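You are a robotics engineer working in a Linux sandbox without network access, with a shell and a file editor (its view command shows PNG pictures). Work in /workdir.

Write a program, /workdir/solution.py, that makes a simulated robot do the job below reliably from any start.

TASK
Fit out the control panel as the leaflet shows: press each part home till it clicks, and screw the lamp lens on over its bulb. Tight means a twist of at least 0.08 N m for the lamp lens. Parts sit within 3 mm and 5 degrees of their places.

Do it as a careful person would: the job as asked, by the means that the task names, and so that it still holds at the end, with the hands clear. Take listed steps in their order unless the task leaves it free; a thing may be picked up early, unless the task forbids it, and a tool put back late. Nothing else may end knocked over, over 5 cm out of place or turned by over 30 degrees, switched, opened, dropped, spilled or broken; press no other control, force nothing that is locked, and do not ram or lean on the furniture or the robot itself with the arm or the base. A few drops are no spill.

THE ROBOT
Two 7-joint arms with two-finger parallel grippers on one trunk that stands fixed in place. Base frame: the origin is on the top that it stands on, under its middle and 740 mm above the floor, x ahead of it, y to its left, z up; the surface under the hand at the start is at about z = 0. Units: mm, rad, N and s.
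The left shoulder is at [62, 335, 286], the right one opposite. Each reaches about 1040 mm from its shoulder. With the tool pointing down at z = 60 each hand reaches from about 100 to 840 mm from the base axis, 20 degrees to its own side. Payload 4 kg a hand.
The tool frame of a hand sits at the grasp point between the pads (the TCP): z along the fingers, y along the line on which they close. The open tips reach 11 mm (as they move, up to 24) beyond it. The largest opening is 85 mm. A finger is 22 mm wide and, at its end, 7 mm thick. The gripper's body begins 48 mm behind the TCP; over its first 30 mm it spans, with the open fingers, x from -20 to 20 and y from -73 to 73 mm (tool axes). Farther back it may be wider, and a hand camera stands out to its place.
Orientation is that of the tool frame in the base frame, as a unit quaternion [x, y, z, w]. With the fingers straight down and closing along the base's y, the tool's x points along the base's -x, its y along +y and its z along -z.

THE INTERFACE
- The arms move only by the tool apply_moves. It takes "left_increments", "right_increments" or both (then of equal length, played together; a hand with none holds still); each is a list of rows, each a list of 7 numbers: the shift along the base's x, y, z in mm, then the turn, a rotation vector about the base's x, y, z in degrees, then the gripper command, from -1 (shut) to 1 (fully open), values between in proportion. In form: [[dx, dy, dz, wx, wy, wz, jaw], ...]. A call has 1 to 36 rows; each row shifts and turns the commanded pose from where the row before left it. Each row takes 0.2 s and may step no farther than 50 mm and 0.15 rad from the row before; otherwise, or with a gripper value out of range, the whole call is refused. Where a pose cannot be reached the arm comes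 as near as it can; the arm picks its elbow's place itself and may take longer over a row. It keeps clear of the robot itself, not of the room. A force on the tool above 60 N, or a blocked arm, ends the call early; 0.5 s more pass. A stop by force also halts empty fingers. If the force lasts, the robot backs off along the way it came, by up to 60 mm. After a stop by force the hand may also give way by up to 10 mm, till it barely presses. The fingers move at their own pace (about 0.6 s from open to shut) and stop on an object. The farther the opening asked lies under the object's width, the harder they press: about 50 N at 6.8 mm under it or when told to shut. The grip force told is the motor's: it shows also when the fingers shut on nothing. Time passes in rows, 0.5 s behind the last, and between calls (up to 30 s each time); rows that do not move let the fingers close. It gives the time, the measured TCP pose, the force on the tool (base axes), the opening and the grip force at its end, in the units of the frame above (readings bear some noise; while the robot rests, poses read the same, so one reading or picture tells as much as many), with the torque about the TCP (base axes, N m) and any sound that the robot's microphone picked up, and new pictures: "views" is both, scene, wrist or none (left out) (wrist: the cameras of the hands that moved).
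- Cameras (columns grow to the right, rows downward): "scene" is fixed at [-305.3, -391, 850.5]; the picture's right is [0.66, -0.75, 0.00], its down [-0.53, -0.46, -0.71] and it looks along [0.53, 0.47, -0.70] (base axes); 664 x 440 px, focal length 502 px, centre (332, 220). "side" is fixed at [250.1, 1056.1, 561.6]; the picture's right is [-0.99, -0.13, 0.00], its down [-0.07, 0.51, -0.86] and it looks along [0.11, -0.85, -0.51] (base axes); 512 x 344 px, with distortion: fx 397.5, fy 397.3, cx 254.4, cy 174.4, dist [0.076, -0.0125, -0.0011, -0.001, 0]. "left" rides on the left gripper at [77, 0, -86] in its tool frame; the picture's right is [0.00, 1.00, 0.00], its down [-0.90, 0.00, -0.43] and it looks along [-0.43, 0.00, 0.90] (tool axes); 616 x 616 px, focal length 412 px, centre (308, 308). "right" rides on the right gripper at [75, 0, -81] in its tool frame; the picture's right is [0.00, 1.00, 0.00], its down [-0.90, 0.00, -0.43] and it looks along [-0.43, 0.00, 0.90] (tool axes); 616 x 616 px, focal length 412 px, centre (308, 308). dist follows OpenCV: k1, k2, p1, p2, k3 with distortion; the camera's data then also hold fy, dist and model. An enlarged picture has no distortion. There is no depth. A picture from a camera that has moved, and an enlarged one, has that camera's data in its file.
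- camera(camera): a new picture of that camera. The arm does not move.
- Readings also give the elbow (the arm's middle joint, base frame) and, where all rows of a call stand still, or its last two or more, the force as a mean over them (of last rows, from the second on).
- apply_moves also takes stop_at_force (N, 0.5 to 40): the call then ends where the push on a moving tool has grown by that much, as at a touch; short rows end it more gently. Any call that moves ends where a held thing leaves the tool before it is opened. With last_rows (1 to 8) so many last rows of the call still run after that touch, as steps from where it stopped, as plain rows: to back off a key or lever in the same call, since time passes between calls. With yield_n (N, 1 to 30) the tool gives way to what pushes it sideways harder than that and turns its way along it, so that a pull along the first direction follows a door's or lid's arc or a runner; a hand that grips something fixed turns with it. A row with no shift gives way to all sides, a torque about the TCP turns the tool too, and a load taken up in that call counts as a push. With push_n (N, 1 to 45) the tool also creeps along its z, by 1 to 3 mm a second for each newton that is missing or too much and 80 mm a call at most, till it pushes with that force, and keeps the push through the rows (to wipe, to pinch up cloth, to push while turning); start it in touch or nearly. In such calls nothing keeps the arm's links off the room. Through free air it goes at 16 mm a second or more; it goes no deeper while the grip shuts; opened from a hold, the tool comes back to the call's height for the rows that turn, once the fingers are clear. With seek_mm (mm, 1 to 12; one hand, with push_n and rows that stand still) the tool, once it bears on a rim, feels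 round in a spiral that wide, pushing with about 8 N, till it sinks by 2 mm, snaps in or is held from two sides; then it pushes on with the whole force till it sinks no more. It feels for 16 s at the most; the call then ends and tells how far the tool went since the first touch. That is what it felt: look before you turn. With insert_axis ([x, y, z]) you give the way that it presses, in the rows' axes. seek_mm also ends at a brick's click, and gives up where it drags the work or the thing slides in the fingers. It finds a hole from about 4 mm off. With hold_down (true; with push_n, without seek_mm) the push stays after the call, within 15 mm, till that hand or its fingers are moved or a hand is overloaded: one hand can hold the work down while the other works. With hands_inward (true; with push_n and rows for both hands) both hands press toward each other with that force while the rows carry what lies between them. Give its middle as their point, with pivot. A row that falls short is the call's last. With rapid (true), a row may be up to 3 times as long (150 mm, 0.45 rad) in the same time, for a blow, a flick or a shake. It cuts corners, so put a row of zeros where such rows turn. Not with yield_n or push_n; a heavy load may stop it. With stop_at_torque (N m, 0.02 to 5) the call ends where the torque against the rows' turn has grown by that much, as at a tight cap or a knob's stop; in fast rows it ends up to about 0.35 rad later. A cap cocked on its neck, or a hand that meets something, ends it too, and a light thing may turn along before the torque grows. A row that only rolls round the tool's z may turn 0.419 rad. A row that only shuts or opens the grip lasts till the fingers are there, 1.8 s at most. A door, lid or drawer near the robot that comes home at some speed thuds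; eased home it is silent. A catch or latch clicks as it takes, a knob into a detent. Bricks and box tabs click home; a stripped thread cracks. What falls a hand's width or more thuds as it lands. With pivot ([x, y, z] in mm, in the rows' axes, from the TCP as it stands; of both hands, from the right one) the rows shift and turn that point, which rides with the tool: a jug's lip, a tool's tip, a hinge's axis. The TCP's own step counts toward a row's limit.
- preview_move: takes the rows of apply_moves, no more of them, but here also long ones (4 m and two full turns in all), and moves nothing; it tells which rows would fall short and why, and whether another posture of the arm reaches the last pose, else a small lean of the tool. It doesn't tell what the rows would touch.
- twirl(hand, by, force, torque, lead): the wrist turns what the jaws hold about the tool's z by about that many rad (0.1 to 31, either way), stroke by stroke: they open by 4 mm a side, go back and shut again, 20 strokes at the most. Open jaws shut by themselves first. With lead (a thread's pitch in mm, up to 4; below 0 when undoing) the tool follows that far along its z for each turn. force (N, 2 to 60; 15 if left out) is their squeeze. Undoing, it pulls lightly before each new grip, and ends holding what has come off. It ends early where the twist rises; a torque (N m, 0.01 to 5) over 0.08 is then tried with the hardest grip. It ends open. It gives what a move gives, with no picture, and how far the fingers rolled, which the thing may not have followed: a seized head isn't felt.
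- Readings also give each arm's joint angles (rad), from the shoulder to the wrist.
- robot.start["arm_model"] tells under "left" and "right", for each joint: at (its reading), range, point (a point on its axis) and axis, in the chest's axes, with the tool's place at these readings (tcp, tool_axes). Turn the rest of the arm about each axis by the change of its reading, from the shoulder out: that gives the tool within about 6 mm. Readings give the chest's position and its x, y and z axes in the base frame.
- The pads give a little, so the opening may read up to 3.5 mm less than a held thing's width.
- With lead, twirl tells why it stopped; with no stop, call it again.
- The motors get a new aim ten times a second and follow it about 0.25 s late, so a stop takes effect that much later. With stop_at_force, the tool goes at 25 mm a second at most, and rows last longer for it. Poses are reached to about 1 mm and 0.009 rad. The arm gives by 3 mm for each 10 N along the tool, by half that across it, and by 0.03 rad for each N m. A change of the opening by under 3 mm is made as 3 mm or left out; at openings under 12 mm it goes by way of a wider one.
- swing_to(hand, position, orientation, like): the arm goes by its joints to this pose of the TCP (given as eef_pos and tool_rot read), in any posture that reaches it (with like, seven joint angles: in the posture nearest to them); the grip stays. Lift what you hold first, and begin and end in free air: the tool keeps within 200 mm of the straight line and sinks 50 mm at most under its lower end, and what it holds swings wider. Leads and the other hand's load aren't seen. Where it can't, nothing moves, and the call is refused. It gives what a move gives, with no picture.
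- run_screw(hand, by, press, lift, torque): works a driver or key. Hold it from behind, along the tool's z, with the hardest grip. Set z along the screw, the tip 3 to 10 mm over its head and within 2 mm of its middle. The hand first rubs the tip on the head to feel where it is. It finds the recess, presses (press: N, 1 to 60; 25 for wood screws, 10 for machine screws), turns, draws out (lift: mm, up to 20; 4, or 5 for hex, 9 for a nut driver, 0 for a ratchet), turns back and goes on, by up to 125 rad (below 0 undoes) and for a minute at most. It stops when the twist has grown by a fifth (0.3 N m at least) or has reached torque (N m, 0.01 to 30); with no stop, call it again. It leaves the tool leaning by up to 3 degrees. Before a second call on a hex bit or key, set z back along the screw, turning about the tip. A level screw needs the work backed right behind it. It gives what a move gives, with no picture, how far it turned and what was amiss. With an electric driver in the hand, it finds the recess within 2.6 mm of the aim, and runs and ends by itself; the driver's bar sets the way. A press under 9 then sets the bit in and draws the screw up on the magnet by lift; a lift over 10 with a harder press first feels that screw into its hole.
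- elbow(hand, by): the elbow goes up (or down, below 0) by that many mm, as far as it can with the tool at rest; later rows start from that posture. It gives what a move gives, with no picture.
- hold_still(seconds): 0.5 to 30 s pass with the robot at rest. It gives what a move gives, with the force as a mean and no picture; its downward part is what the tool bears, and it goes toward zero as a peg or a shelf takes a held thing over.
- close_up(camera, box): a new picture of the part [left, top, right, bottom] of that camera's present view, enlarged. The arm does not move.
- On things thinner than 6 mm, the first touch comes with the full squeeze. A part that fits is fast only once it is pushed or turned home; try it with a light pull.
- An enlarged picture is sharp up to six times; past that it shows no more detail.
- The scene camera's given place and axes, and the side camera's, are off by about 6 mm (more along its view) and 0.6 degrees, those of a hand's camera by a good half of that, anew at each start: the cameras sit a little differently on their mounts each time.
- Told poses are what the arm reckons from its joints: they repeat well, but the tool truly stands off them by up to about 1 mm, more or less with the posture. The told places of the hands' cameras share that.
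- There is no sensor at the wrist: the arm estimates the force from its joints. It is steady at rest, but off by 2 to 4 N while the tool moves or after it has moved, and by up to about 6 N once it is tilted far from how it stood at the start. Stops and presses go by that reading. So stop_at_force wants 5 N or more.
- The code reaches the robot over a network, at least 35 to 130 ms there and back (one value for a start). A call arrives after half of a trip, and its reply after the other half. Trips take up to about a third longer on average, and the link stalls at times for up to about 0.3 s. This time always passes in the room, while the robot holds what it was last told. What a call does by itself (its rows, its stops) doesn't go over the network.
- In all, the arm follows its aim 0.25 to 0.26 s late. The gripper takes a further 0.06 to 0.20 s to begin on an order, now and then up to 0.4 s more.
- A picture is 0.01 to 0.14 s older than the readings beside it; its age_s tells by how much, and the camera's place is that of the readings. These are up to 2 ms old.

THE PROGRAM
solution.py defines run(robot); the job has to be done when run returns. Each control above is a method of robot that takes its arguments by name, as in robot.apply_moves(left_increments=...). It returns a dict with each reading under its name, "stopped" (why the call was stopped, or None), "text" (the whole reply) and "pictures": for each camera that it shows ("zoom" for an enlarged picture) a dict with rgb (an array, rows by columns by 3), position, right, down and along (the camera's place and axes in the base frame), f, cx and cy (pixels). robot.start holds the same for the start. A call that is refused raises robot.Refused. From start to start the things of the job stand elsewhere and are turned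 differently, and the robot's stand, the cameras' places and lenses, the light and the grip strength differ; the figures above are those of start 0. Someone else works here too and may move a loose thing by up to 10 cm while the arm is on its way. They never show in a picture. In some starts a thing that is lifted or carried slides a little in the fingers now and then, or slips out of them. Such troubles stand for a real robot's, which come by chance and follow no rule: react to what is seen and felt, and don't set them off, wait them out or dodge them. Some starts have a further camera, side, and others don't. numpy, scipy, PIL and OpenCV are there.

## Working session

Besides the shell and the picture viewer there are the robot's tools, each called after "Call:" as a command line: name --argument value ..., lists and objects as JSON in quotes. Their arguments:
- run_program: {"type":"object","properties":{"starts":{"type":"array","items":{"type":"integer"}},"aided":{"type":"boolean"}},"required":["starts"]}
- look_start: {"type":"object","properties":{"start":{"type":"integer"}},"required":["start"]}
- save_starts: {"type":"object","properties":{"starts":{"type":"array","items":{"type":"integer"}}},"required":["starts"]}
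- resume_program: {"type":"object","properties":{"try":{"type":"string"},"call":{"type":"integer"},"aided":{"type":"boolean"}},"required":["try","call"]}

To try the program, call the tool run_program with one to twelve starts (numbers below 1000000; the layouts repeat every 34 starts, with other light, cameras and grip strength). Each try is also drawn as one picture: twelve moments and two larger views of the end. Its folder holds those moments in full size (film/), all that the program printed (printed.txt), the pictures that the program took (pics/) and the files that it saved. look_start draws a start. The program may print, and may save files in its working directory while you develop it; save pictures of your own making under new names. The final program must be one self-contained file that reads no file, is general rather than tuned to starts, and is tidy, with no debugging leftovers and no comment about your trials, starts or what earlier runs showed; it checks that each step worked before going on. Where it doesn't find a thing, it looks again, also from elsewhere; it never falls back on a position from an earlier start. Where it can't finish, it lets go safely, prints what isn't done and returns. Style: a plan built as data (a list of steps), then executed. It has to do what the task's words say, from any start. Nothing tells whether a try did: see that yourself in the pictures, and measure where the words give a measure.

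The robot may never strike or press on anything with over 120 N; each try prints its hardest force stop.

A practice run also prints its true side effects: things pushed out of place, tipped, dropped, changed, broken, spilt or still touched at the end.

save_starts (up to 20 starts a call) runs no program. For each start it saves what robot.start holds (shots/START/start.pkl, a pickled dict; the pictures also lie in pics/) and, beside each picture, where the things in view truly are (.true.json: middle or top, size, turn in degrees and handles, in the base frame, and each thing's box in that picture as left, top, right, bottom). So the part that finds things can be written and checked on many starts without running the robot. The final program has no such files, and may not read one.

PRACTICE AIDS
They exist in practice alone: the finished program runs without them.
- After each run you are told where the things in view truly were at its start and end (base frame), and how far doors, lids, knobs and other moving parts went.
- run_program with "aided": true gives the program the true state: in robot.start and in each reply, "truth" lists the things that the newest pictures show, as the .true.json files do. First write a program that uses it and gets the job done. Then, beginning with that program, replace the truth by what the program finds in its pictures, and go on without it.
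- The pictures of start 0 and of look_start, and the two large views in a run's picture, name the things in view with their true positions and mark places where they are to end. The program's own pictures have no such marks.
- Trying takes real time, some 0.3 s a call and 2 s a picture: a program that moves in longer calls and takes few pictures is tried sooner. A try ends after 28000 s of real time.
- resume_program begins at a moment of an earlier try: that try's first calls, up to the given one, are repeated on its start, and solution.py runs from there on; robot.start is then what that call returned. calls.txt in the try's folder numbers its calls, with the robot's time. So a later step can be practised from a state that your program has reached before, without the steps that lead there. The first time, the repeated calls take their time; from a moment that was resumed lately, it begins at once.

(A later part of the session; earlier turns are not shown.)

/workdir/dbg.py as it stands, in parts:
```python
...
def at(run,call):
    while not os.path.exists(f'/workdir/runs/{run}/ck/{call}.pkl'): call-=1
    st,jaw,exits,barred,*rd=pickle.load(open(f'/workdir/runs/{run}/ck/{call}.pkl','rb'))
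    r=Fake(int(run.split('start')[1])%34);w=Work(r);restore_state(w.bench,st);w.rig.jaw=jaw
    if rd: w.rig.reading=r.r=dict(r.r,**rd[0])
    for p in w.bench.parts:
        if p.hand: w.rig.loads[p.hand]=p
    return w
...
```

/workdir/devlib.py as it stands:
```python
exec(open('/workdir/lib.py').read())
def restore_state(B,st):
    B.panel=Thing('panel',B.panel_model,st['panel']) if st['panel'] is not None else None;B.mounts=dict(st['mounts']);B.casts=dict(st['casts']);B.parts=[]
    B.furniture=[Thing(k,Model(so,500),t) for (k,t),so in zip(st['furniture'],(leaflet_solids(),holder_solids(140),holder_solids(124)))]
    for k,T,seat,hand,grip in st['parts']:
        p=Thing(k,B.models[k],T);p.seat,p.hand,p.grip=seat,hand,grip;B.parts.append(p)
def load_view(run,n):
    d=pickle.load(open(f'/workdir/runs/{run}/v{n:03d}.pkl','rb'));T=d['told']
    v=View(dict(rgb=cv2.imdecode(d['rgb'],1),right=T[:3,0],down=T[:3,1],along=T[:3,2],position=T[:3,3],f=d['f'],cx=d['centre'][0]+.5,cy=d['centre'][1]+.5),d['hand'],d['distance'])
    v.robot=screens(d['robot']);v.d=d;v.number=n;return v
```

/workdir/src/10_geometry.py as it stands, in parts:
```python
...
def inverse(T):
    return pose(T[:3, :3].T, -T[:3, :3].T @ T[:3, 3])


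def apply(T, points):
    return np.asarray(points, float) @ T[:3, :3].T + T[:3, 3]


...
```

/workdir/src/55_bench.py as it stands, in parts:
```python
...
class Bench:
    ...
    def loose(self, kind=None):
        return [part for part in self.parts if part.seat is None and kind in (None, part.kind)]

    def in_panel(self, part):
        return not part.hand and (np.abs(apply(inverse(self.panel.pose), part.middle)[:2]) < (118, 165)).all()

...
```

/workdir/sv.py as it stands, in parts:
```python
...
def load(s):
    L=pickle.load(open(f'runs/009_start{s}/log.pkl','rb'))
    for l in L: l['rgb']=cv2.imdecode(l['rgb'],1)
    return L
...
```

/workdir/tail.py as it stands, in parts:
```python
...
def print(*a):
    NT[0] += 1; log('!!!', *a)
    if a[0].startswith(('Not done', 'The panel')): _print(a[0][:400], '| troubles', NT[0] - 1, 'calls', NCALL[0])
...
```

```bash
cd /workdir && cat src/40_models.py dbg.py tail.py rep.py ed.py
```

```text
class Solid:
    """A convex piece of one material. A crease is two ends and the two faces' normals."""

    def __init__(self, corners, material, creases=(), rounding=0.0, crisp=True):
        self.corners, self.material, self.crisp = np.asarray(corners, float), material, crisp
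        self.creases = np.array(creases, float).reshape(-1, 4, 3)
        self.low, self.high = self.corners.min(0), self.corners.max(0)
        self.block = block((self.low + self.high) / 2, self.high - self.low, rounding)
        self.hull = ConvexHull(self.corners)
        facings = np.unique(self.hull.equations[:, :3].round(6) + 0.0, axis=0)
        self.facings = facings if len(facings) < 36 else FACINGS
        self.reach = (self.corners @ self.facings.T).max(0)

    def entry(self, eye, rays, shrink=0.0):
        """How far along each ray the solid begins; infinite where the ray misses it."""
        rate = rays @ self.facings.T
        rate[np.abs(rate) < 1e-9] = 1e-9
        t = (self.reach - shrink - self.facings @ eye) / rate
        near = np.where(rate < 0, t, -np.inf).max(1)
        far = np.where(rate > 0, t, np.inf).min(1)
        return np.where((near < far) & (near > 0), near, np.inf)

    def contains(self, points, margin=0.0):
        return (points @ self.hull.equations[:, :3].T + self.hull.equations[:, 3] < margin).all(1)

    def surface(self, count, rng):
        """Evenly spread points on the solid, and its normals there."""
        corners = self.corners[self.hull.simplices]
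        area = np.linalg.norm(np.cross(corners[:, 1] - corners[:, 0], corners[:, 2] - corners[:, 0]), axis=1)
        faces = rng.choice(len(area), 3 * count + 40, p=area / area.sum())
        pool = (corners[faces] * rng.dirichlet(np.ones(3), len(faces))[..., None]).sum(1)
        spaced = pool + 0.3 * math.sqrt(self.hull.area / count) * self.hull.equations[faces, :3]
        chosen, distance = [], np.full(len(pool), np.inf)
        for _ in range(count):
            chosen.append(distance.argmax())
            distance = np.minimum(distance, ((spaced - spaced[chosen[-1]]) ** 2).sum(1))
        return pool[chosen], self.hull.equations[faces[chosen], :3]


def box(material, x, y, z, size, rounding=0.0, crisp=True):
    """A box with its underside's middle at x, y, z."""
    half = np.array(size, float) / 2
    middle = np.array([x, y, z + half[2]])
    octant = unit([[1, 0, 0], [0, 1, 0], [0, 0, 1], [2, 1, 0], [1, 2, 0], [0, 2, 1], [0, 1, 2],
                   [1, 0, 2], [2, 0, 1], [1, 1, 1]]) if rounding else np.zeros((1, 3))
    corners = (CORNERS[:, None] * (half - rounding + rounding * octant)).reshape(-1, 3)
    creases = []
    for (a, b, c), s, t in itertools.product(((X, Y, Z), (Y, Z, X), (Z, X, Y)), (-1, 1), (-1, 1)):
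        edge = middle + (s * a + t * b) * (half - 0.29 * rounding)
        creases.append([edge - c * (half - rounding), edge + c * (half - rounding), s * a, t * b])
    return Solid(middle + corners, material, creases if min(size) > 1.2 and rounding < 2.1 else (), rounding, crisp)


def lathe(material, x, y, profile, rims=(), sides=32):
    """A round solid from (radius, z) pairs; rims are the profile's points that show as creases."""
    a = np.arange(sides) * 2 * math.pi / sides
    out = np.column_stack([np.cos(a), np.sin(a), 0 * a])
    rings = [out * r + [x, y, z] for r, z in profile]
    creases = []
    for k in rims:
        face = -Z if k == 0 else Z
        creases += [[rings[k][i - 1], rings[k][i], unit(out[i - 1] + out[i]), face] for i in range(sides)]
    rounding = 0.4 * min(2 * max(r for r, _ in profile), profile[-1][1] - profile[0][1])
    return Solid(np.vstack(rings), material, creases, rounding)


def disc(material, x, y, z, radius, height):
    return lathe(material, x, y, [(radius, z), (radius, z + height)], rims=(0, 1) if height > 1.2 else ())


def pin(x, y, radius, length):
    return lathe("metal", x, y, [(0.3 * radius, -length), (radius, 1.4 * radius - length), (radius, 0)], sides=12)


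def contour(solids, eye, ahead, count=0, spacing=0.0):
    """Points on the edges that show from the eye, by count or spacing; the edges' directions; the length per point."""
    axes, segments, owners = frame(ahead, [0.48, 0.6, 0.64]), [], []
    for k, solid in enumerate(solids):
        local = (solid.corners - eye) @ axes
        ring = solid.corners[cv2.convexHull((1e3 * local[:, :2] / local[:, 2:]).astype(np.float32), returnPoints=False)[:, 0]]
        facing = (unit(eye - solid.creases[:, :1]) * solid.creases[:, 2:]).sum(2).min(1) > 0.15
        segments += [np.stack([ring, np.roll(ring, -1, 0)], 1), solid.creases[facing, :2]]
        owners += [k if solid.crisp else -1] * (len(ring) + facing.sum())
    starts, ends = np.vstack(segments).swapaxes(0, 1)
    length = np.linalg.norm(np.cross(ends - starts, unit(starts - eye)), axis=1) * (np.array(owners) >= 0) + 1e-9
    run = np.r_[0, np.cumsum(length)]
    count = count or int(run[-1] / spacing) + 1
    places = (np.arange(count) + 0.5) * run[-1] / count
    i = np.searchsorted(run, places) - 1
    points = starts[i] + ((places - run[i]) / length[i])[:, None] * (ends - starts)[i]
    owners, shown, near = np.array(owners)[i], np.ones(count, bool), 1 - 0.4 / np.linalg.norm(points - eye, axis=1)
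    for k, solid in enumerate(solids):
        shown &= (owners == k) | (solid.entry(eye, points - eye, 0.02) > near)
    return points, unit(ends - starts)[i], shown * run[-1] / count


class Model:
    """A rigid thing made of solids, with points on its faces and edges by which a pose is judged."""

    DIRECTIONS = sphere_points(150).astype(np.float32)

    def __init__(self, solids, count=0, upright=False):
        self.solids, self.upright = solids, upright
        self.corners = np.vstack([s.corners for s in solids])
        self.low, self.high = self.corners.min(0), self.corners.max(0)
        body = np.vstack([s.corners for s in solids if s.material == solids[0].material])
        self.middle, self.size = (body.min(0) + body.max(0)) / 2, np.ptp(body, axis=0)
        self.radius = np.linalg.norm(self.corners - self.middle, axis=1).max()
        self.blocks = np.array([s.block for s in solids if (s.high - s.low).min() > 0.5])
        if count:
            self.spread(count)

    def spread(self, count):
        rng, total, samples = np.random.default_rng(1), sum(s.hull.area for s in self.solids), []
        for k, solid in enumerate(self.solids):
            number = max(8, round(count * solid.hull.area / total))
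            points, normals = solid.surface(number, rng)
            bare = ~np.any([s.contains(points + 0.02 * normals) for s in self.solids], axis=0)
            area = solid.hull.area / number * (2.5 if solid.hull.area < 0.08 * total and count < 500 else 1)
            samples += [(*p, *n, area, k) for p, n in zip(points[bare], normals[bare])]
        samples = np.array(samples, np.float32)
        self.points, self.normals, self.areas, owners = samples[:, :3], samples[:, 3:6], samples[:, 6], samples[:, 7]
        self.materials = np.array([MATERIALS.index(self.solids[int(k)].material) for k in owners], np.int32)
        eyes = self.middle + 8 * self.radius * self.DIRECTIONS
        self.shown = np.tile(self.areas, (len(eyes), 1))
        for k, solid in enumerate(self.solids):
            for shown, eye in zip(self.shown, eyes):
                shown[(owners != k) & (solid.entry(eye, self.points - eye, 0.01) < 1)] = 0
        edges = zip(*(contour(self.solids, eye, self.middle - eye, count // 2) for eye in eyes))
        self.edges, self.tangents, self.lengths = (np.array(e, np.float32) for e in edges)


LEAFLET_TOP = np.array([148.0, 0.0, 265.0])
RELAY_HOLES = list(itertools.product((-8, 8), (-5.5, 5.5)))
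TIMER_HOLES = [(-10, -11), (-10, 11), (12, 0)]
PLUG_HOLES = [(0, -12), (0, 0), (0, 12)]
SEATS = {
    "link plug": [(68, -48, 24), (68, -118, 24)],
    "fuse": [(68, 125, 26), (68, 73, 26), (68, 21, 26)],
    "timer": [(-10, -84, 26)],
    "relay": [(-10, 125, 26), (-10, 69, 26), (-10, 13, 26)],
    "bulb": [(-76, 122, 38.8)],
    "lens": [(-76, 122, 28)],
    "green button": [(-76, 42, 30)],
    "black button": [(-76, -38, 30)],
    "red button": [(-76, -118, 30)],
}


def panel_solids():
    """The panel, with the origin under its middle and the bar of buttons toward -x."""
    solids = [box("grey", 0, 0, 0, (231.4, 319, 4), crisp=False), box("dark", -83.9, 0, 4, (63.8, 314, 22.3), 1),
              box("white", -105, 0, 26.3, (18, 312, 0.05)), box("grey", 24, 0, 4, (9.6, 300, 14)),
              box("white", -10, 0, 4, (33.3, 300, 3.8)), box("grey", 114.3, 0, 0, (2.8, 320, 15.5))]
    for s in (-1, 1):
        solids.append(box("grey", 0, s * 158.6, 0, (231.4, 2.8, 15.5)))
        for x in (-90, 90):
            solids += [box("grey", x, s * 171, 0, (26, 24, 3)), disc("metal", x, s * 172.5, 3, 7.2, 8)]
    for kind, material, size, holes, radius in (("relay", "dark", (46, 28), RELAY_HOLES, 2.9),
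                                                ("timer", "dark", (50, 48), TIMER_HOLES, 3.4),
                                                ("link plug", "green", (18, 42), PLUG_HOLES, 2.7),
                                                ("fuse", "white", (70, 30), [], 0)):
        for x, y, z in SEATS[kind]:
            solids.append(box(material, x, y, 4, (*size, z - 4)))
            solids += [disc("dark", x + dx, y + dy, z, radius, 0.05) for dx, dy in holes]
    solids += [box("dark", x + dx, y, z, (12.6, 5, 0.05)) for x, y, z in SEATS["fuse"] for dx in (-17, 17)]
    for x, y, _ in SEATS["green button"] + SEATS["black button"] + SEATS["red button"]:
        solids += [disc("metal", x, y, 26.3, 16, 3.7), lathe("white", x, y, [(5, 30), (5, 36.8), (3.4, 38.3)])]
    x, y, z = SEATS["bulb"][0]
    return solids + [disc("metal", x, y, 26.3, 16, 1.7), disc("dark", x, y, 28, 10, z - 28), disc("dark", x, y, z, 5.9, 0.05)]


def part_solids():
    """The parts as they stand when fitted, with the origin in the middle of the face that they sit on."""
    button = [(13.5, 0), (13.5, 14.8), (12, 16.2)]
    return {
        "link plug": [box("green", 0, 0, 0, (14, 38, 19), 0.8)] + [pin(x, y, 1.2, 8.8) for x, y in PLUG_HOLES]
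        + [disc("metal", x, y, 19, 2.4, 0.4) for x, y in PLUG_HOLES],
        "fuse": [box("porcelain", 0, 0, 0, (54, 24, 11), 2), box("porcelain", 0, 0, 11, (44, 18, 17), 3),
                 box("maroon", 0, 0, 28, (18, 7, 0.2))] + [box("brass", x, 0, -10.5, (9, 2.7, 10.5)) for x in (-17, 17)],
        "timer": [box("beige", 0, 0, 0, (44, 44, 45.5), 1.5), box("dial", 0, 0, 45.5, (40, 40, 0.1)),
                  disc("dark", 2.3, 0, 45.5, 10.6, 4), box("maroon", -22, 0, 30, (0.2, 36, 12))]
        + [pin(x, y, 1.7, 9.3) for x, y in TIMER_HOLES],
        "relay": [box("blue", 0, 0, 5, (28, 22, 31), 1.3), box("dark", 0, 0, 0, (28, 22, 5)),
                  box("orange", 0, 0, 36, (12, 8, 0.1))]
        + [pin(x, y, 1.5, 8.2) for x, y in RELAY_HOLES],
        "bulb": [lathe("white", 0, 0, [(7, 0), (7, 10.8), (5.5, 14), (3, 15.4)], rims=(0,)),
                 lathe("metal", 0, 0, [(3, -9), (4.5, -7), (4.5, 0)])],
        "lens": [lathe("orange", 0, 0, [(14.5, 0), (14.5, 27.8), (13, 31.8), (7, 34.7), (1, 35.2)], rims=(0,))],
        "green button": [lathe("green", 0, 0, button, rims=(1,)), disc("green", 0, 0, -0.05, 6.5, 0.05)],
        "black button": [lathe("dark", 0, 0, button, rims=(1,)), disc("dark", 0, 0, -0.05, 6.5, 0.05)],
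        "red button": [lathe("red", 0, 0, [(19.5, 8.8), (20, 9.3), (20, 17.6), (16, 20.8), (10, 23), (1, 24)], rims=(0,)),
                       lathe("red", 0, 0, [(11.4, 0), (11.4, 8.8)], rims=(0,)), disc("red", 0, 0, -0.05, 6.5, 0.05)],
    }


def holder_solids(depth):
    return [box("pine", 0, 0, 0, (depth, 160, 18))]


def leaflet_solids():
    """A sheet that leans back over a base, with the middle of its foot at the origin."""
    sheet = [(x + dx, y, z) for x, z in ((0, 0), (LEAFLET_TOP[0], LEAFLET_TOP[2])) for y in (-210, 210) for dx in (0, 2)]
    sheet, axes = Solid(sheet, "paper"), frame(LEAFLET_TOP, Y)
    sheet.block = block(LEAFLET_TOP / 2 + 17 * axes[:, 0], (40, 432, np.linalg.norm(LEAFLET_TOP) + 12), 0, axes)
    return [sheet, box("paper", 97, 0, 0, (192, 420, 1))]
exec(open('/workdir/devlib.py').read());exec(open('/workdir/fake.py').read())
import os
def at(run,call):
    while not os.path.exists(f'/workdir/runs/{run}/ck/{call}.pkl'): call-=1
    st,jaw,exits,barred,*rd=pickle.load(open(f'/workdir/runs/{run}/ck/{call}.pkl','rb'))
    r=Fake(int(run.split('start')[1])%34);w=Work(r);restore_state(w.bench,st);w.rig.jaw=jaw
    if rd: w.rig.reading=r.r=dict(r.r,**rd[0])
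    for p in w.bench.parts:
        if p.hand: w.rig.loads[p.hand]=p
    return w
def part_of(w,kind): return w.bench.loose(kind)[0]


# ---- dev tail ----
import pickle, time, traceback, os, functools
np.set_printoptions(legacy="1.25", precision=2, suppress=True, linewidth=220)
LOGF = open('log.txt', 'w', buffering=1)
_print = print
def log(*a): _print(*a, file=LOGF)
NT = [0]
def print(*a):
    NT[0] += 1; log('!!!', *a)
    if a[0].startswith(('Not done', 'The panel')): _print(a[0][:400], '| troubles', NT[0] - 1, 'calls', NCALL[0])
_call = Rig.call
NCALL = [0]; TRUTH = {}; NV = [0]; WORK = []
NAME={'porcelain fuse':'fuse','link plug':'link plug','blue relay':'relay','brake timer':'timer','pilot bulb':'bulb','lamp lens':'lens','green button head':'green button','black button head':'black button','red button head':'red button'}
def call(self, control, **k):
    try: r = _call(self, control, **k)
    except Trouble as e:
        log('  REFUSED', control, k.get('hand'), np.array(k.get('like', 0)), str(e)[-80:]); raise
    NCALL[0] += 1
    if NCALL[0] > 1400: raise SystemExit('call cap')
    if control != 'hold_still' or r.get('heard'):
        h = k.get('hand') or ('left' if 'left_increments' in k else 'right')
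        rows = np.array(k.get(h + '_increments', np.zeros((0, 7))))
        extra = {a: b for a, b in k.items() if 'increments' not in a and a not in ('hand', 'like', 'position', 'orientation', 'insert_axis')}
        want = ''
        if len(rows): want = f'd{rows[:, :3].sum(0).round(1)} n{len(rows)} jaw{(rows[-1, 6] + 1) * 42.6:.0f}'
        log(f"  [{NCALL[0]} {r['clock']:.0f}s] {control[:5]} {h} {want} {extra or ''} -> {self.tool(h)[:3, 3].round(1)} F{self.force(h).round(0)} w{self.width(h):.1f}/{r[h + '_finger_force']:.0f} {(r['stopped'] or '')[:110].replace('the force on the tool changed by as much as was asked', 'TOUCH')} {[(a, r[a]) for a in r if a not in self.robot.start and a != 'truth' and 'allow a turn' not in a and 'mean force' not in a and 'stopped' not in a] or ''}")
    if any('out of reach' in a for a in r): log('   JOINTS', self.joints('left'), self.joints('right'))
    checkpoint(self)
    return r
def checkpoint(rig):
    if WORK: pickle.dump((state_of(WORK[0].bench), rig.jaw, rig.exits, rig.barred, {k: v for k, v in rig.reading.items() if k not in ('pictures', 'truth', 'text')}), open(f'ck/{NCALL[0]}.pkl', 'wb'))
Rig.call = call
_look = Eyes.look
def look(self, hand, spot=None, radius=0.0):
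    cu = self.rig.robot.close_up
    class Spy:
        def __getattr__(s, n): return getattr(rob, n)
        def close_up(s, **k): r = cu(**k); TRUTH['now'] = r.get('truth') or []; return r
    rob = self.rig.robot; self.rig.robot = Spy()
    try: v = _look(self, hand, spot, radius)
    finally: self.rig.robot = rob
    NCALL[0] += 1; NV[0] += 1; v.number = NV[0]; v.truth = TRUTH['now']
    c = v.sharp
    pickle.dump(dict(rgb=cv2.imencode('.png', c.rgb)[1], told=v.told, f=c.f, centre=c.centre, hand=hand, distance=v.f / v.scale, robot=self.rig.own_blocks(), tools={h: self.rig.tool(h) for h in HANDS}, state=state_of(self.bench), spot=spot, truth=v.truth, call=NCALL[0]), open(f'v{NV[0]:03d}.pkl', 'wb'))
    log(f'  view {NV[0]} {hand} {None if spot is None else spot.round()}')
    return v
Eyes.look = look
def truth_of(part):
    c = apply(part.pose, (part.model.low + part.model.high) / 2)
    o = [t for t in TRUTH.get('now', []) if NAME.get(t['name']) == part.kind]
    if not o: return ''
    t = min(o, key=lambda t: np.linalg.norm(c - t['centre']))
    return f"TRUTH off {(c - t['centre']).round(1)} tilt {angle_between(part.pose[:3, 2], Z):.0f}/{t['tilt']}"
def state_of(b):
    return dict(panel=b.panel and b.panel.pose, mounts=b.mounts, casts=b.casts, furniture=[(f.kind, f.pose) for f in b.furniture], parts=[(p.kind, p.pose, p.seat, p.hand, p.grip) for p in b.parts], leads=b.leads)
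def overlay(view, items):
    im = view.sharp.rgb.copy()
    for model, T in items:
        p, _ = outline(model, T, view); uv = view.sharp.project(apply(T, p))[0]
        for q in uv: cv2.circle(im, (int(q[0] * 8), int(q[1] * 8)), 7, (255, 0, 255), -1, cv2.LINE_AA, 3)
    return im
LAST = {}
_trust = Bench.trust
def trust(model, T, share, views):
    t = _trust(model, T, share, views); LAST.update(trust=t, share=share, T=T, views=views, model=model); LAST.setdefault('all', []).append((t, share, model, T)); return t
Bench.trust = staticmethod(trust)
def wrap(name, cls=None):
    cls = cls or Work; f = getattr(cls, name)
    @functools.wraps(f)
    def g(self, part, *a, **k):
        old = part.pose; LAST.pop('trust', None); r = 'RAISED'
        if name in ('pick_up', 'pass_over', 'put_down', 'tamp', 'drag', 'make_room'): log(f' > {name} {part.kind} {part.middle.round()} {part.hand}')
        try: r = f(self, part, *a, **k); return r
        finally:
            if name in ('inspect', 'inspect_held', 'sits') and 'trust' in LAST:
                vs = LAST['views']; T = LAST['T']
                log(f"  {name} {part.kind} v{[v.number for v in vs]} trust {LAST['trust']:.2f} share {LAST['share']:.2f} moved {(apply(T, part.model.middle) - apply(old, part.model.middle)).round(1)} turned {turn_between(old, tidied(part.kind, T, old)):.1f} {truth_of(part)} {'' if r is None else r if isinstance(r, str) else round(r, 1)}")
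                for v in vs: cv2.imwrite(f'o{v.number:03d}.jpg', overlay(v, [(part.model, T)])[..., ::-1])
            if name == 'grasp': log(f"  grasp {part.kind} {a[0]} w{a[1]['width']:.0f} merit {a[1]['merit']:.2f} fits {a[1]['fits']} slant {slant_of(self.rig.tool(a[0])):.0f} {r}")
            if name == 'aim' and not isinstance(r, str): log(f"  aim {part.kind} shift {(r[:3, 3] - a[0][:3, 3]).round(1)} tool {(r @ part.grip['pose'])[:3, 3].round(1)} slant {slant_of(part.grip['pose']):.0f}")
    setattr(cls, name, g)
for _n in ('inspect', 'inspect_held', 'sits', 'pick_up', 'pass_over', 'put_down', 'tamp', 'grasp', 'aim', 'drag', 'make_room'): wrap(_n)
_fp = Bench.find_parts
def find_parts(self, views):
    old = list(self.parts); LAST['all'] = []; t0 = time.process_time(); r = _fp(self, views)
    tr = lambda p: max([e[0] for e in LAST['all'] if e[2] is p.model and np.linalg.norm(e[3][:3, 3] - p.pose[:3, 3]) < 0.1] or [0])
    log(f'  find_parts v{views[0].number}-{views[-1].number} {time.process_time() - t0:.0f}s', '; '.join(f'{p.kind} {p.middle.round()} {tr(p):.2f}' for p in self.parts if p not in old), 'MISSING', [k for k in SEATS if self.missing(k)], 'FAINT', [(p.kind, *p.middle.round()) for p in r if self.missing(p.kind)][:8])
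    return r
_cf = Eyes.confirm
def confirm(self, finds):
    old = list(self.bench.parts); LAST['all'] = []; _cf(self, finds)
    if LAST['all']: log('  confirm', [(round(e[0], 2), round(e[1], 2)) for e in LAST['all']], [(p.kind, *p.middle.round()) for p in self.bench.parts if p not in old])
Eyes.confirm = confirm
Bench.find_parts = find_parts
_lose = Bench.lose
def lose(self, part): log('  LOSE', part.kind, part.middle.round()); _lose(self, part)
Bench.lose = lose
_carry = carry_out
def carry_out(work, step):
    log(f'===== {step.name} cpu {time.process_time():.0f} call {NCALL[0]}')
    try: return _carry(work, step)
    except Exception: log(traceback.format_exc()); raise
os.makedirs('ck', exist_ok=True)
RESUME = None
_init = Work.__init__
def init(w, robot):
    if RESUME:
        src, call = RESUME; now = robot.start; robot.start = pickle.load(open(f'/workdir/runs/{src}/start.pkl', 'rb'))
    pickle.dump(dict(robot.start), open('start.pkl', 'wb'))
    _init(w, robot); b = w.bench; WORK.append(w)
    if RESUME:
        c = call
        while not os.path.exists(f'/workdir/runs/{src}/ck/{c}.pkl'): c -= 1
        st, w.rig.jaw, w.rig.exits, w.rig.barred, *_ = pickle.load(open(f'/workdir/runs/{src}/ck/{c}.pkl', 'rb')); w.rig.reading = now; NCALL[0] = call
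        b.panel = Thing('panel', b.panel_model, st['panel']); b.mounts = st['mounts']; b.casts = st['casts']; b.leads = st['leads']
        b.furniture = [Thing(k, Model(so, 500), t) for (k, t), so in zip(st['furniture'], (leaflet_solids(), holder_solids(140), holder_solids(124)))]
        for k, T, seat, hand, grip in st['parts']:
            p = Thing(k, b.models[k], T); p.seat, p.hand, p.grip = seat, hand, grip; b.parts.append(p)
            if hand: w.rig.loads[hand] = p
Work.__init__ = init
_plan = plan
def plan():
    steps = _plan()
    if RESUME:
        b = WORK[0].bench; done = {(p.kind, p.seat) for p in b.parts}
        steps = [s for s in steps[1:] if s.arguments[:2] not in done]
    return steps
"""rep.py RUNPREFIX: troubles per try"""
import sys,glob,re,itertools
for f in sorted(glob.glob(f'/workdir/runs/{sys.argv[1]}*/log.txt')):
    L=open(f).read().split('\n');print('--',f.split('/')[3],'views',sum(l.startswith('  view') for l in L),[l for l in L if l.startswith('=====')][-1].split('cpu')[-1],
      'pass',sum(' > pass' in l for l in L),'put',sum(' > put' in l for l in L),'drag',sum(' > drag' in l for l in L),'tamp',sum(' > tamp' in l for l in L),'heard',{k:sum(k in l for l in L) for k in ('thud',"'pop")if any(k in l for l in L)})
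    T=[(i+1,l[4:150]) for i,l in enumerate(L) if l.startswith('!!!') and 'fitted out' not in l]
    for k,g in itertools.groupby(T,key=lambda t:t[1]):
        g=list(g);print('   ',g[0][0],f'x{len(g)}' if len(g)>1 else '',k)
    for i,l in enumerate(L):
        if 'out of reach, app' in l: print('   ',i+1,'SHORT',l[l.index('(row'):][:90] if '(row' in l else l[-90:])
        if 'passed its limit' in l: print('   ',i+1,'FORCE',l[:170])
def sub(f,a,b):
    f='/workdir/'+f;s=open(f).read(); assert s.count(a)==1,(f,a,s.count(a)); open(f,'w').write(s.replace(a,b))
def swap(f,a,b,new):
    f='/workdir/'+f;s=open(f).read();i=s.index(a);j=s.index(b,i+1) if b else len(s);open(f,'w').write(s[:i]+new+s[j:])
```

```bash
cd /workdir && cat > t25.py <<'E'
exec(open('/workdir/dbg.py').read())
for run,call,kind in (('021_start25',77,'relay'),('021_start25',186,'relay')):
    w=at(run,call)
    for p in w.bench.loose(kind):
        if w.bench.in_panel(p):
            T=inverse(w.bench.panel.pose)@p.pose
            print(call,kind,apply(T,p.model.middle).round(1));print(T.round(2))
E
python3 t25.py; grep -n "find_parts\|inspect relay\|drag\|!!!" runs/021_start25/log.txt | head -50 | cut -c1-260; cat shots/25/pics/*scene*.true.json | python3 -c "
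import json,sys
d=json.load(sys.stdin)
for t in (d if isinstance(d,list) else d['things']):
    if 'relay' in t['name']: print(t)"
```

```text
77 relay [-33.4 -27.6  17.2]
[[ -0.98  -0.19   0.07 -34.84]
 [  0.07  -0.     1.   -48.05]
 [ -0.19   0.98   0.01  16.93]
 [  0.     0.     0.     1.  ]]
186 relay [-26.  -25.6  16.7]
[[ -0.98  -0.2    0.08 -27.52]
 [  0.08  -0.     1.   -46.04]
 [ -0.2    0.98   0.02  16.32]
 [  0.     0.     0.     1.  ]]
53:  find_parts v1-18 22s red button [ 311. -460.   13.] 1.51; green button [ 289. -213.    8.] 1.41; lens [ 98. 127.  14.] 1.37; link plug [179. -51.   8.] 1.31; relay [ 366. -204.   17.] 1.26; link plug [108. 175.   8.] 1.20; relay [ 445. -406.   10.] 1.18; 
61:  inspect relay v[20] trust 1.24 share 0.96 moved [-0.1 -0.5 -0.4] turned 0.9 TRUTH off [-0.2  0.2 -0.8] tilt 89/89 
64:  inspect relay v[20, 21] trust 1.25 share 0.94 moved [-0.1  0.1 -0.9] turned 1.3 TRUTH off [-0.3  0.3 -1.8] tilt 89/89 
67:!!! press in link plug 1 of 2: no room can be made at the relay
74:  find_parts v22-24 1s relay [286. -47.  16.] 1.15 MISSING [] FAINT []
78:  inspect relay v[25] trust 1.19 share 0.90 moved [-0.9  0.5  0.9] turned 6.2 TRUTH off [-1.   0.9 -1.2] tilt 86/89 
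82:  inspect relay v[25, 26] trust 1.23 share 0.92 moved [ 0.9 -0.3 -0.4] turned 6.3 TRUTH off [-0.2  0.6 -1.3] tilt 88/89 
85:!!! press in link plug 1 of 2: no room can be made at the relay
93:  find_parts v27-29 1s relay [286. -47.  15.] 1.09 MISSING [] FAINT []
97:  inspect relay v[30] trust 1.20 share 0.91 moved [-0.3  0.6  1.8] turned 9.6 TRUTH off [-1.   1.  -1.3] tilt 86/89 
101:  inspect relay v[30, 31] trust 1.24 share 0.93 moved [ 0.9 -0.5 -0.4] turned 6.1 TRUTH off [-0.1  0.5 -1.4] tilt 88/89 
104:!!! press in link plug 1 of 2: no room can be made at the relay
112:  find_parts v32-34 1s relay [286. -47.  17.] 1.14 MISSING [] FAINT []
116:  inspect relay v[35] trust 1.19 share 0.89 moved [-0.7  0.7  0.4] turned 5.3 TRUTH off [-1.   1.2 -1.3] tilt 86/89 
120:  inspect relay v[35, 36] trust 1.24 share 0.93 moved [ 0.7 -0.5 -0.3] turned 6.4 TRUTH off [-0.2  0.7 -1.3] tilt 88/89 
123:!!! press in link plug 1 of 2: no room can be made at the relay
130:  find_parts v37-39 1s relay [286. -47.  16.] 1.18 MISSING [] FAINT []
134:  inspect relay v[40] trust 1.20 share 0.90 moved [ 0.4 -0.1 -0.3] turned 2.6 TRUTH off [-0.1  0.4 -2.1] tilt 89/89 
138:  inspect relay v[40, 41] trust 1.24 share 0.95 moved [-0.1 -0.2  0.8] turned 0.8 TRUTH off [-0.2  0.2 -1.3] tilt 89/89 
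141:!!! press in link plug 1 of 2: no room can be made at the relay
148:  find_parts v42-44 1s relay [286. -47.  16.] 1.14 MISSING [] FAINT []
152:  inspect relay v[45] trust 1.17 share 0.90 moved [-0.1  0.7  1.7] turned 4.3 TRUTH off [-0.2  1.  -1.2] tilt 86/89 
155:  inspect relay v[45, 46] trust 1.24 share 0.93 moved [-0.1 -0.6 -0.4] turned 3.7 TRUTH off [-0.4  0.4 -1.2] tilt 89/89 
157: > drag relay [286. -47.  17.] None
169:  inspect relay v[47] trust 1.18 share 0.91 moved [-9.   2.  -0.7] turned 0.4 TRUTH off [-0.1  0.2 -1.9] tilt 89/89 
174:  inspect relay v[47, 48] trust 1.25 share 0.94 moved [-0.1 -0.2  0.5] turned 0.5 TRUTH off [-0.1 -0.  -1.4] tilt 89/89 
176: > drag relay [285. -40.  17.] None
188:  inspect relay v[49] trust 1.24 share 0.96 moved [-9.8  1.7  0.3] turned 3.1 TRUTH off [-0.3 -0.1 -0.9] tilt 91/90 
191:  inspect relay v[49, 50] trust 1.27 share 0.96 moved [ 0.2  0.2 -0.6] turned 2.0 TRUTH off [-0.1  0.1 -1.6] tilt 89/90 
192:!!! press in link plug 1 of 2: the fingers find no room at the relay
197:  inspect relay v[51] trust 1.18 share 0.90 moved [ 0.5  0.  -0.4] turned 0.3 TRUTH off [ 0.4  0.1 -2. ] tilt 89/90 
201:  inspect relay v[51, 52] trust 1.23 share 0.92 moved [-0.2  0.   0. ] turned 0.2 TRUTH off [ 0.2  0.1 -2. ] tilt 89/90 
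204:!!! press in link plug 1 of 2: no room can be made at the relay
211:  find_parts v53-55 2s relay [284. -44.  15.] 1.18 MISSING [] FAINT []
216:  inspect relay v[56] trust 1.20 share 0.91 moved [0.5 0.4 1.1] turned 1.5 TRUTH off [ 0.3  0.2 -2.2] tilt 90/90 
220:  inspect relay v[56, 57] trust 1.25 share 0.94 moved [-0.2 -0.1  0.3] turned 0.2 TRUTH off [ 0.1  0.1 -1.8] tilt 89/90 
223:!!! press in link plug 1 of 2: no room can be made at the relay
231:  find_parts v58-60 1s relay [284. -44.  15.] 1.19 MISSING [] FAINT []
236:  inspect relay v[61] trust 1.20 share 0.92 moved [0.3 0.3 0.7] turned 1.8 TRUTH off [ 0.1  0.1 -2.4] tilt 89/90 
240:  inspect relay v[61, 62] trust 1.26 share 0.95 moved [-0.1 -0.1  0.3] turned 0.2 TRUTH off [ 0.1 -0.  -2.1] tilt 89/90 
243:!!! press in link plug 2 of 2: no room can be made at the relay
250:  find_parts v63-65 1s relay [284. -44.  15.] 1.17 MISSING [] FAINT []
255:  inspect relay v[66] trust 1.15 share 0.91 moved [0.6 0.9 1.2] turned 1.7 TRUTH off [ 0.3  0.5 -2.3] tilt 89/90 
259:  inspect relay v[66, 67] trust 1.25 share 0.94 moved [-0.2 -0.3  0.5] turned 0.3 TRUTH off [ 0.1  0.3 -1.9] tilt 89/90 
262:!!! press in link plug 2 of 2: no room can be made at the relay
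269:  find_parts v68-70 1s relay [284. -43.  16.] 1.13 MISSING [] FAINT []
274:  inspect relay v[71] trust 1.20 share 0.92 moved [ 0.5  0.1 -0.2] turned 1.7 TRUTH off [ 0.3  0.2 -2.4] tilt 90/90 
278:  inspect relay v[71, 72] trust 1.25 share 0.94 moved [-0.1 -0.1  0.3] turned 0.3 TRUTH off [ 0.2  0.1 -2.1] tilt 89/90 
281:!!! press in link plug 2 of 2: no room can be made at the relay
288:  find_parts v73-75 1s relay [284. -44.  15.] 1.16 MISSING [] FAINT []
{'name': 'blue relay', 'centre': [451.0, -403.0, 11.0], 'size': [22.0, 28.0, 44.0], 'yaw': -149.0, 'tilt': 90, 'foot_top_z': [0.0, 22.0], 'box': [429, 113, 447, 128]}
{'name': 'blue relay', 'centre': [286.0, -54.0, 18.0], 'size': [22.0, 28.0, 44.0], 'yaw': 180.0, 'tilt': 89, 'foot_top_z': [4.0, 32.0], 'box': [373, 210, 393, 228]}
{'name': 'blue relay', 'centre': [372.0, -202.0, 17.0], 'size': [22.0, 28.0, 44.0], 'yaw': -59.0, 'tilt': 90, 'foot_top_z': [0.0, 34.0], 'box': [396, 162, 414, 176]}
```

```bash
cd /workdir && sed -n 195,320p runs/021_start18/log.txt | cut -c1-230
```

```text
  [193 351s] apply right d[  0.3  -0.1 -47.7] n2 jaw0  -> [339.  348.7  88.9] F[ 0. -0. -1.] w43.9/43  
  view 35 right [339. 355.  45.]
  inspect_held fuse v[35] trust 1.04 share 0.82 moved [-0.1 -0.1 -1.4] turned 0.7 TRUTH off [-0.3  0.9 -0.5] tilt 1/1 
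  aim fuse shift [-0.7  0.5 -0.4] tool [337.9 348.8  66.3] slant 16
  [196 353s] apply right d[-0.9  0.6 -7.6] n1 jaw0  -> [338.4 348.8  80.8] F[ 1.  1. -2.] w43.9/43  
  [197 356s] apply right d[ -0.5   0.  -17.5] n9 jaw0 {'stop_at_force': 10} -> [337.7 349.6  71. ] F[ 1.  1. -1.] w43.9/43 stopped in row 9 (right hand): TOUCH; the commanded pose now l 
  [198 358s] apply right d[0. 0. 0.] n8 jaw0 {'push_n': 20} -> [337.9 349.6  69.4] F[-2. -8. 19.] w43.9/43  
  [199 360s] apply right d[0. 0. 0.] n8 jaw0 {'push_n': 32} -> [338.  349.4  65.2] F[ -4. -15.  32.] w43.9/43  [('heard', 'snap')]
  [200 362s] apply right d[0. 0. 0.] n8 jaw0 {'push_n': 6} -> [337.9 349.6  65.3] F[ 1. -0.  5.] w43.9/43  
  [201 364s] apply right d[0. 0. 0.] n1 jaw54  -> [338.  349.7  65.3] F[ 1.  2. -2.] w54.0/0  
  [202 366s] apply right d[ 0.  0. 15.] n3 jaw54 {'stop_at_force': 25} -> [337.1 349.   74.6] F[ 2.  0. -2.] w54.0/0  
  [203 367s] apply right d[ 0.9  0.7 61.3] n2 jaw54  -> [337.6 350.1 136.5] F[1. 0. 0.] w54.0/0  
===== press in fuse 2 of 3 cpu 50 call 203
 > pick_up fuse [196. 421.  16.] None
  [204 370s] swing right   -> [497.7 -77.1 515.6] F[2. 1. 0.] w54.0/0  
  [205 374s] swing right   -> [ 330.2 -560.2  339.4] F[2. 1. 1.] w54.0/0  
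  [206 378s] swing left   -> [302.4 420.4 112.8] F[0. 0. 1.] w62.6/0  
  [207 380s] apply left d[0. 0. 0.] n1 jaw85  -> [302.5 420.4 112.9] F[-0.  0.  1.] w85.0/0  
  view 36 left [196. 421.  16.]
  inspect fuse v[36] trust 1.44 share 0.98 moved [-0.2  0.5 -0.6] turned 1.0 TRUTH off [ 0.4 -0.3  0.1] tilt 67/67 
  [210 382s] apply left d[-0.3 -0.1  0.1] n1 jaw85  -> [301.7 419.7 113. ] F[0. 1. 1.] w85.0/0  
  view 37 left [196. 422.  16.]
  inspect fuse v[36, 37] trust 1.45 share 0.97 moved [-0.3 -0.1 -0.6] turned 0.2 TRUTH off [ 0.3 -0.4 -0. ] tilt 67/67 
 > make_room fuse [196. 421.  16.] None
 > drag fuse [196. 421.  16.] None
  [213 391s] swing left   -> [130.1 720.4 380.2] F[-0. -1.  2.] w85.0/0  
  [214 394s] swing right   -> [ 589.9 -463.4  685.1] F[ 0. -1.  0.] w54.0/0  
  [215 396s] swing right   -> [578.   70.9 847.7] F[4. 3. 3.] w54.0/0  
  [216 399s] swing right   -> [356.5 462.5 526.3] F[ 3. -0. -1.] w54.0/0  
  [217 402s] swing right   -> [195.2 422.7 122. ] F[ 2. -0. -1.] w54.0/0  
  [218 403s] apply right d[0. 0. 0.] n1 jaw0  -> [195.2 422.8 121.8] F[ 2. -0. -1.] w0.0/35  
  [219 406s] apply right d[  0.5  -0.2 -53.8] n11 jaw0 {'stop_at_force': 10} -> [195.8 422.6  68. ] F[ 1. -0.  1.] w0.0/34  
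  [220 409s] apply right d[ -0.1  -0.  -20. ] n11 jaw0 {'stop_at_force': 6} -> [195.8 423.1  53.9] F[ 1. -1.  2.] w0.0/34 stopped in row 11 (right hand): TOUCH; the commanded pose now  
  [221 412s] apply right d[10.4  6.   0. ] n11 jaw0 {'push_n': 8} -> [203.9 429.6  52. ] F[-0. -3.  9.] w0.0/34  
  [222 413s] apply right d[ 0.  0. 15.] n3 jaw0 {'stop_at_force': 25} -> [205.9 428.1  60.1] F[ 0.  0. -1.] w0.0/34  
  [223 414s] apply right d[-2.   1.5 61.9] n2 jaw0  -> [203.5 429.4 122.1] F[ 1. -1. -2.] w0.0/35  
 > pick_up fuse [204. 426.  16.] None
  [224 415s] apply left d[0. 0. 0.] n1 jaw60  -> [130.1 720.4 380.1] F[-0. -1.  2.] w60.1/0  
  [225 421s] apply right d[ 126.4 -989.6  218.3] n26 jaw0  -> [ 330.6 -560.9  339.8] F[ 1.  0. -1.] w0.0/35  
  [226 427s] apply left d[  96.5 -288.9 -281.9] n23 jaw60  -> [226.4 430.1  96.9] F[-0.  1.  2.] w60.1/0  
  view 38 left [204. 426.  16.]
  inspect fuse v[38] trust 1.09 share 0.85 moved [-6.7 -2.5 -2.7] turned 17.4 TRUTH off [ 0.1 -0.7 -0.3] tilt 84/82 
  [229 434s] swing left   -> [271.9 347.4 110. ] F[0. 0. 1.] w60.1/0  
  [230 435s] apply left d[0. 0. 0.] n1 jaw85  -> [271.8 347.4 110.1] F[0. 0. 1.] w85.0/0  
  view 39 left [197. 424.  13.]
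  inspect fuse v[38, 39] trust 1.26 share 0.91 moved [ 0.1  0.1 -0.2] turned 1.2 TRUTH off [ 0.4 -0.7 -0.2] tilt 83/82 
 > make_room fuse [198. 424.  13.] None
  LOSE fuse [198. 424.  13.]
!!! press in fuse 2 of 3: no room can be made at the fuse
  [234 447s] swing left   -> [209.9 422.4 239. ] F[0. 0. 2.] w85.0/0  
  view 40 left None
  [237 451s] apply left d[-7.5 -9.6 -0.5] n9 jaw85  -> [202.3 412.9 237.8] F[ 0. -1.  3.] w85.0/0  
  view 41 left None
  [240 453s] apply left d[2.7 1.3 0.7] n2 jaw85  -> [205.1 414.5 238.4] F[-1. -1.  0.] w85.0/0  
  view 42 left None
  find_parts v40-42 2s fuse [198. 424.  13.] 1.10 MISSING [] FAINT []
 > pick_up fuse [344. 642.  10.] None
  [243 458s] apply left d[0. 0. 0.] n1 jaw70  -> [205.  414.4 238.2] F[-1. -1.  0.] w69.8/0  
  [244 461s] apply left d[ 139.9  228.6 -144.8] n13 jaw70  -> [345.1 643.1  94.2] F[-1.  0.  2.] w69.8/0  
  view 43 left [344. 642.  10.]
  inspect fuse v[43] trust 1.28 share 0.89 moved [-0.1 -0.2  1. ] turned 1.7 TRUTH off [ 0.4 -0.7 -0.1] tilt 101/100 
  [247 464s] apply left d[-2.4 -1.2 -0.9] n1 jaw70  -> [343.3 642.   93.7] F[ 0. -0.  2.] w69.8/0  
  [248 468s] apply left d[  9.4   8.2 -69.3] n15 jaw70 {'stop_at_force': 9} -> [352.1 649.6  24.5] F[-0.  1.  2.] w69.8/0  
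  [249 469s] apply left d[0. 0. 0.] n1 jaw0  -> [352.1 649.5  24.8] F[0. 0. 2.] w54.0/42  
  grasp fuse left w54 merit 0.65 fits False slant 10 None
  [250 471s] apply left d[-2.1 -1.8 14.7] n3 jaw0 {'stop_at_force': 25} -> [350.  647.6  38.9] F[1. 1. 0.] w54.0/43  
  [251 472s] apply left d[-7.5 -6.5 54.2] n2 jaw0  -> [342.8 641.   93.5] F[ 0. -1.  0.] w54.0/43  
 > pass_over fuse [334. 633.  80.] left
  [252 475s] apply left d[  57.2 -341.    21.5] n10 jaw0  -> [399.9 299.2 115.1] F[-1.  2.  1.] w54.0/42  
  [253 476s] apply right d[0. 0. 0.] n1 jaw58  -> [ 331.4 -560.2  340.2] F[ 1.  0. -1.] w58.0/0  
  [254 478s] swing right   -> [ 341.8 -299.9  388.1] F[4. 0. 0.] w58.0/0  
  [255 483s] swing right   -> [399.8 222.4 176.3] F[1. 0. 1.] w58.0/0  
  view 44 left [400. 282. 116.]
  view 45 right [400. 282. 116.]
  inspect_held fuse v[44, 45] trust 1.17 share 0.89 moved [-0.   0.6 -0.1] turned 0.2 TRUTH off [ 0.5  0.1 -0.3] tilt 45/44 
  [260 488s] apply right d[0. 0. 0.] n1 jaw27  -> [399.6 222.3 176.1] F[2. 0. 0.] w26.6/0  
  [261 488s] apply right d[ -0.2  11.5 -10.3] n1 jaw27  -> [399.2 233.7 166.1] F[0. 0. 1.] w26.6/0  
  [262 491s] apply right d[  0.4  31.6 -32.4] n10 jaw27 {'stop_at_force': 9} -> [398.7 266.  133.6] F[ 2. -2.  1.] w26.6/0  
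  [263 492s] apply right d[0. 0. 0.] n1 jaw0  -> [399.5 265.4 133.8] F[ 1. -4.  1.] w18.0/43  
  grasp fuse right w18 merit 0.87 fits True slant 45 None
  [264 493s] apply left d[0. 0. 0.] n1 jaw63  -> [399.5 300.  114.4] F[-1.  1.  1.] w62.6/0  
  [265 494s] apply left d[-0.  10.7 10.5] n3 jaw63 {'stop_at_force': 25} -> [399.9 311.  125.4] F[-1.  1.  1.] w62.6/0  
  [266 496s] apply left d[-0.5 38.8 38.2] n2 jaw63  -> [398.5 349.9 163.7] F[-0.  1.  2.] w62.6/0  
  [267 498s] apply left d[-68.5 210.1 176.3] n8 jaw63  -> [329.8 559.9 339.8] F[-2. -1. -0.] w62.6/0  
  [268 500s] swing right   -> [400.1 265.1 283.6] F[ 4.  2. -2.] w18.0/43  
  [269 504s] swing right   -> [338.6 302.1 135.2] F[ 3. -1. -0.] w18.0/43  
  [270 504s] apply right d[ -0.2   0.3 -48.2] n2 jaw0  -> [338.2 302.6  86.1] F[ 0. -1. -1.] w18.0/43  
  view 46 right [338. 302.  44.]
  inspect_held fuse v[46] trust 1.04 share 0.75 moved [-0.4  0.2 -1.1] turned 0.7 TRUTH off [ 0.1  0.6 -0. ] tilt 1/1 
  aim fuse shift [-0.4  0.8 -0.1] tool [338.1 302.7  65.5] slant 1
  [273 507s] apply right d[-0.2  0.2 -6.6] n1 jaw0  -> [338.4 302.7  80.2] F[ 1. -1. -2.] w18.0/42  
  [274 509s] apply right d[ -0.3   0.  -17.7] n9 jaw0 {'stop_at_force': 10} -> [338.3 302.6  70.8] F[ 3.  0. -1.] w18.0/43 stopped in row 9 (right hand): TOUCH; the commanded pose now l 
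  [275 512s] apply right d[0. 0. 0.] n8 jaw0 {'push_n': 20} -> [338.2 302.9  69.1] F[-1. -8. 20.] w18.0/43  
  [276 514s] apply right d[0. 0. 0.] n8 jaw0 {'push_n': 32} -> [338.6 303.   65. ] F[ -3. -15.  32.] w18.0/43  [('heard', 'snap')]
  [277 516s] apply right d[0. 0. 0.] n8 jaw0 {'push_n': 6} -> [338.6 302.9  65. ] F[ 2. -3.  5.] w18.0/43  
  [278 518s] apply right d[0. 0. 0.] n1 jaw28  -> [338.6 302.9  64.9] F[ 3. -0. -1.] w28.1/0  
  [279 519s] apply right d[ 0.  0. 15.] n3 jaw28 {'stop_at_force': 25} -> [338.3 302.9  75.4] F[ 1. -1. -2.] w28.1/0  
  [280 520s] apply right d[ 0.3  0.  59.6] n2 jaw28  -> [338.5 302.8 135.2] F[-0. -1. -1.] w28.1/0  
===== press in fuse 3 of 3 cpu 66 call 280
 > pick_up fuse [198. 424.  13.] None
  [281 523s] swing right   -> [514.  -55.7 250.6] F[ 1. -2. -1.] w28.1/0  
  [282 525s] swing right   -> [ 329.2 -559.8  340. ] F[ 1. -1. -1.] w28.1/0  
  [283 530s] swing left   -> [304.4 422.9 110.2] F[-0.  2.  1.] w62.6/0  
  [284 532s] apply left d[0. 0. 0.] n1 jaw85  -> [304.3 422.9 110.2] F[-0.  2.  1.] w85.0/0  
  view 47 left [198. 424.  13.]
  inspect fuse v[47] trust 1.16 share 0.79 moved [-0.8  0.4 -0.2] turned 1.1 TRUTH off [ 0.3 -0.4 -0.1] tilt 83/82 
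  [287 535s] apply left d[-0.3 -0.1  0.3] n1 jaw85  -> [304.3 422.9 110.2] F[-0.  2.  1.] w85.0/0  
  view 48 left [197. 424.  14.]
  inspect fuse v[47, 48] trust 1.17 share 0.83 moved [0.2 0.  0.2] turned 1.4 TRUTH off [ 0.5 -0.3  0.1] tilt 81/82 
 > make_room fuse [198. 424.  14.] None
  LOSE fuse [198. 424.  14.]
!!! press in fuse 3 of 3: no room can be made at the fuse
  [291 549s] swing left   -> [210.1 423.1 238.4] F[0. 1. 1.] w85.0/0  
  view 49 left None
  [294 554s] apply left d[-5.4 10.8  0. ] n9 jaw85  -> [204.4 433.5 238.4] F[-0. -1.  3.] w85.0/0  
  view 50 left None
  [297 556s] apply left d[ 2.7 -1.7  0.1] n2 jaw85  -> [207.5 432.4 238.8] F[-0.  1.  1.] w85.0/0  
  view 51 left None
  find_parts v49-51 1s fuse [197. 424.  13.] 1.30 MISSING [] FAINT []
 > pick_up fuse [197. 424.  13.] None
  [300 562s] apply left d[  96.2   -9.7 -128.8] n8 jaw85  -> [303.6 422.5 109.5] F[-0. -1.  2.] w85.0/0  
  view 52 left [197. 424.  13.]
  inspect fuse v[52] trust 1.13 share 0.81 moved [0.2 0.2 0.6] turned 2.6 TRUTH off [ 0.4 -0.4 -0. ] tilt 81/82 
  [303 565s] apply left d[0.6 0.1 1.1] n1 jaw85  -> [303.8 422.4 110.6] F[-0. -1.  2.] w85.0/0  
  view 53 left [198. 424.  14.]
  inspect fuse v[52, 53] trust 1.15 share 0.80 moved [0.1 0.  0.1] turned 0.3 TRUTH off [ 0.6 -0.4  0. ] tilt 81/82 
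```

```bash
cd /workdir && python3 - <<'E'
exec(open('/workdir/dbg.py').read())
ims=[]
for run,n in (('021_start18',36),('021_start18',37),('021_start18',47),('021_start18',48),('021_start25',20),('021_start25',21)):
    d=pickle.load(open(f'runs/{run}/v{n:03d}.pkl','rb'))
    im=cv2.imdecode(d['rgb'],1)
    ims.append(cv2.resize(im,(480,480)))
cv2.imwrite('pics/a.png',np.vstack([np.hstack(ims[:3]),np.hstack(ims[3:])])[...,::-1])
E
```

```text
(no output)
```

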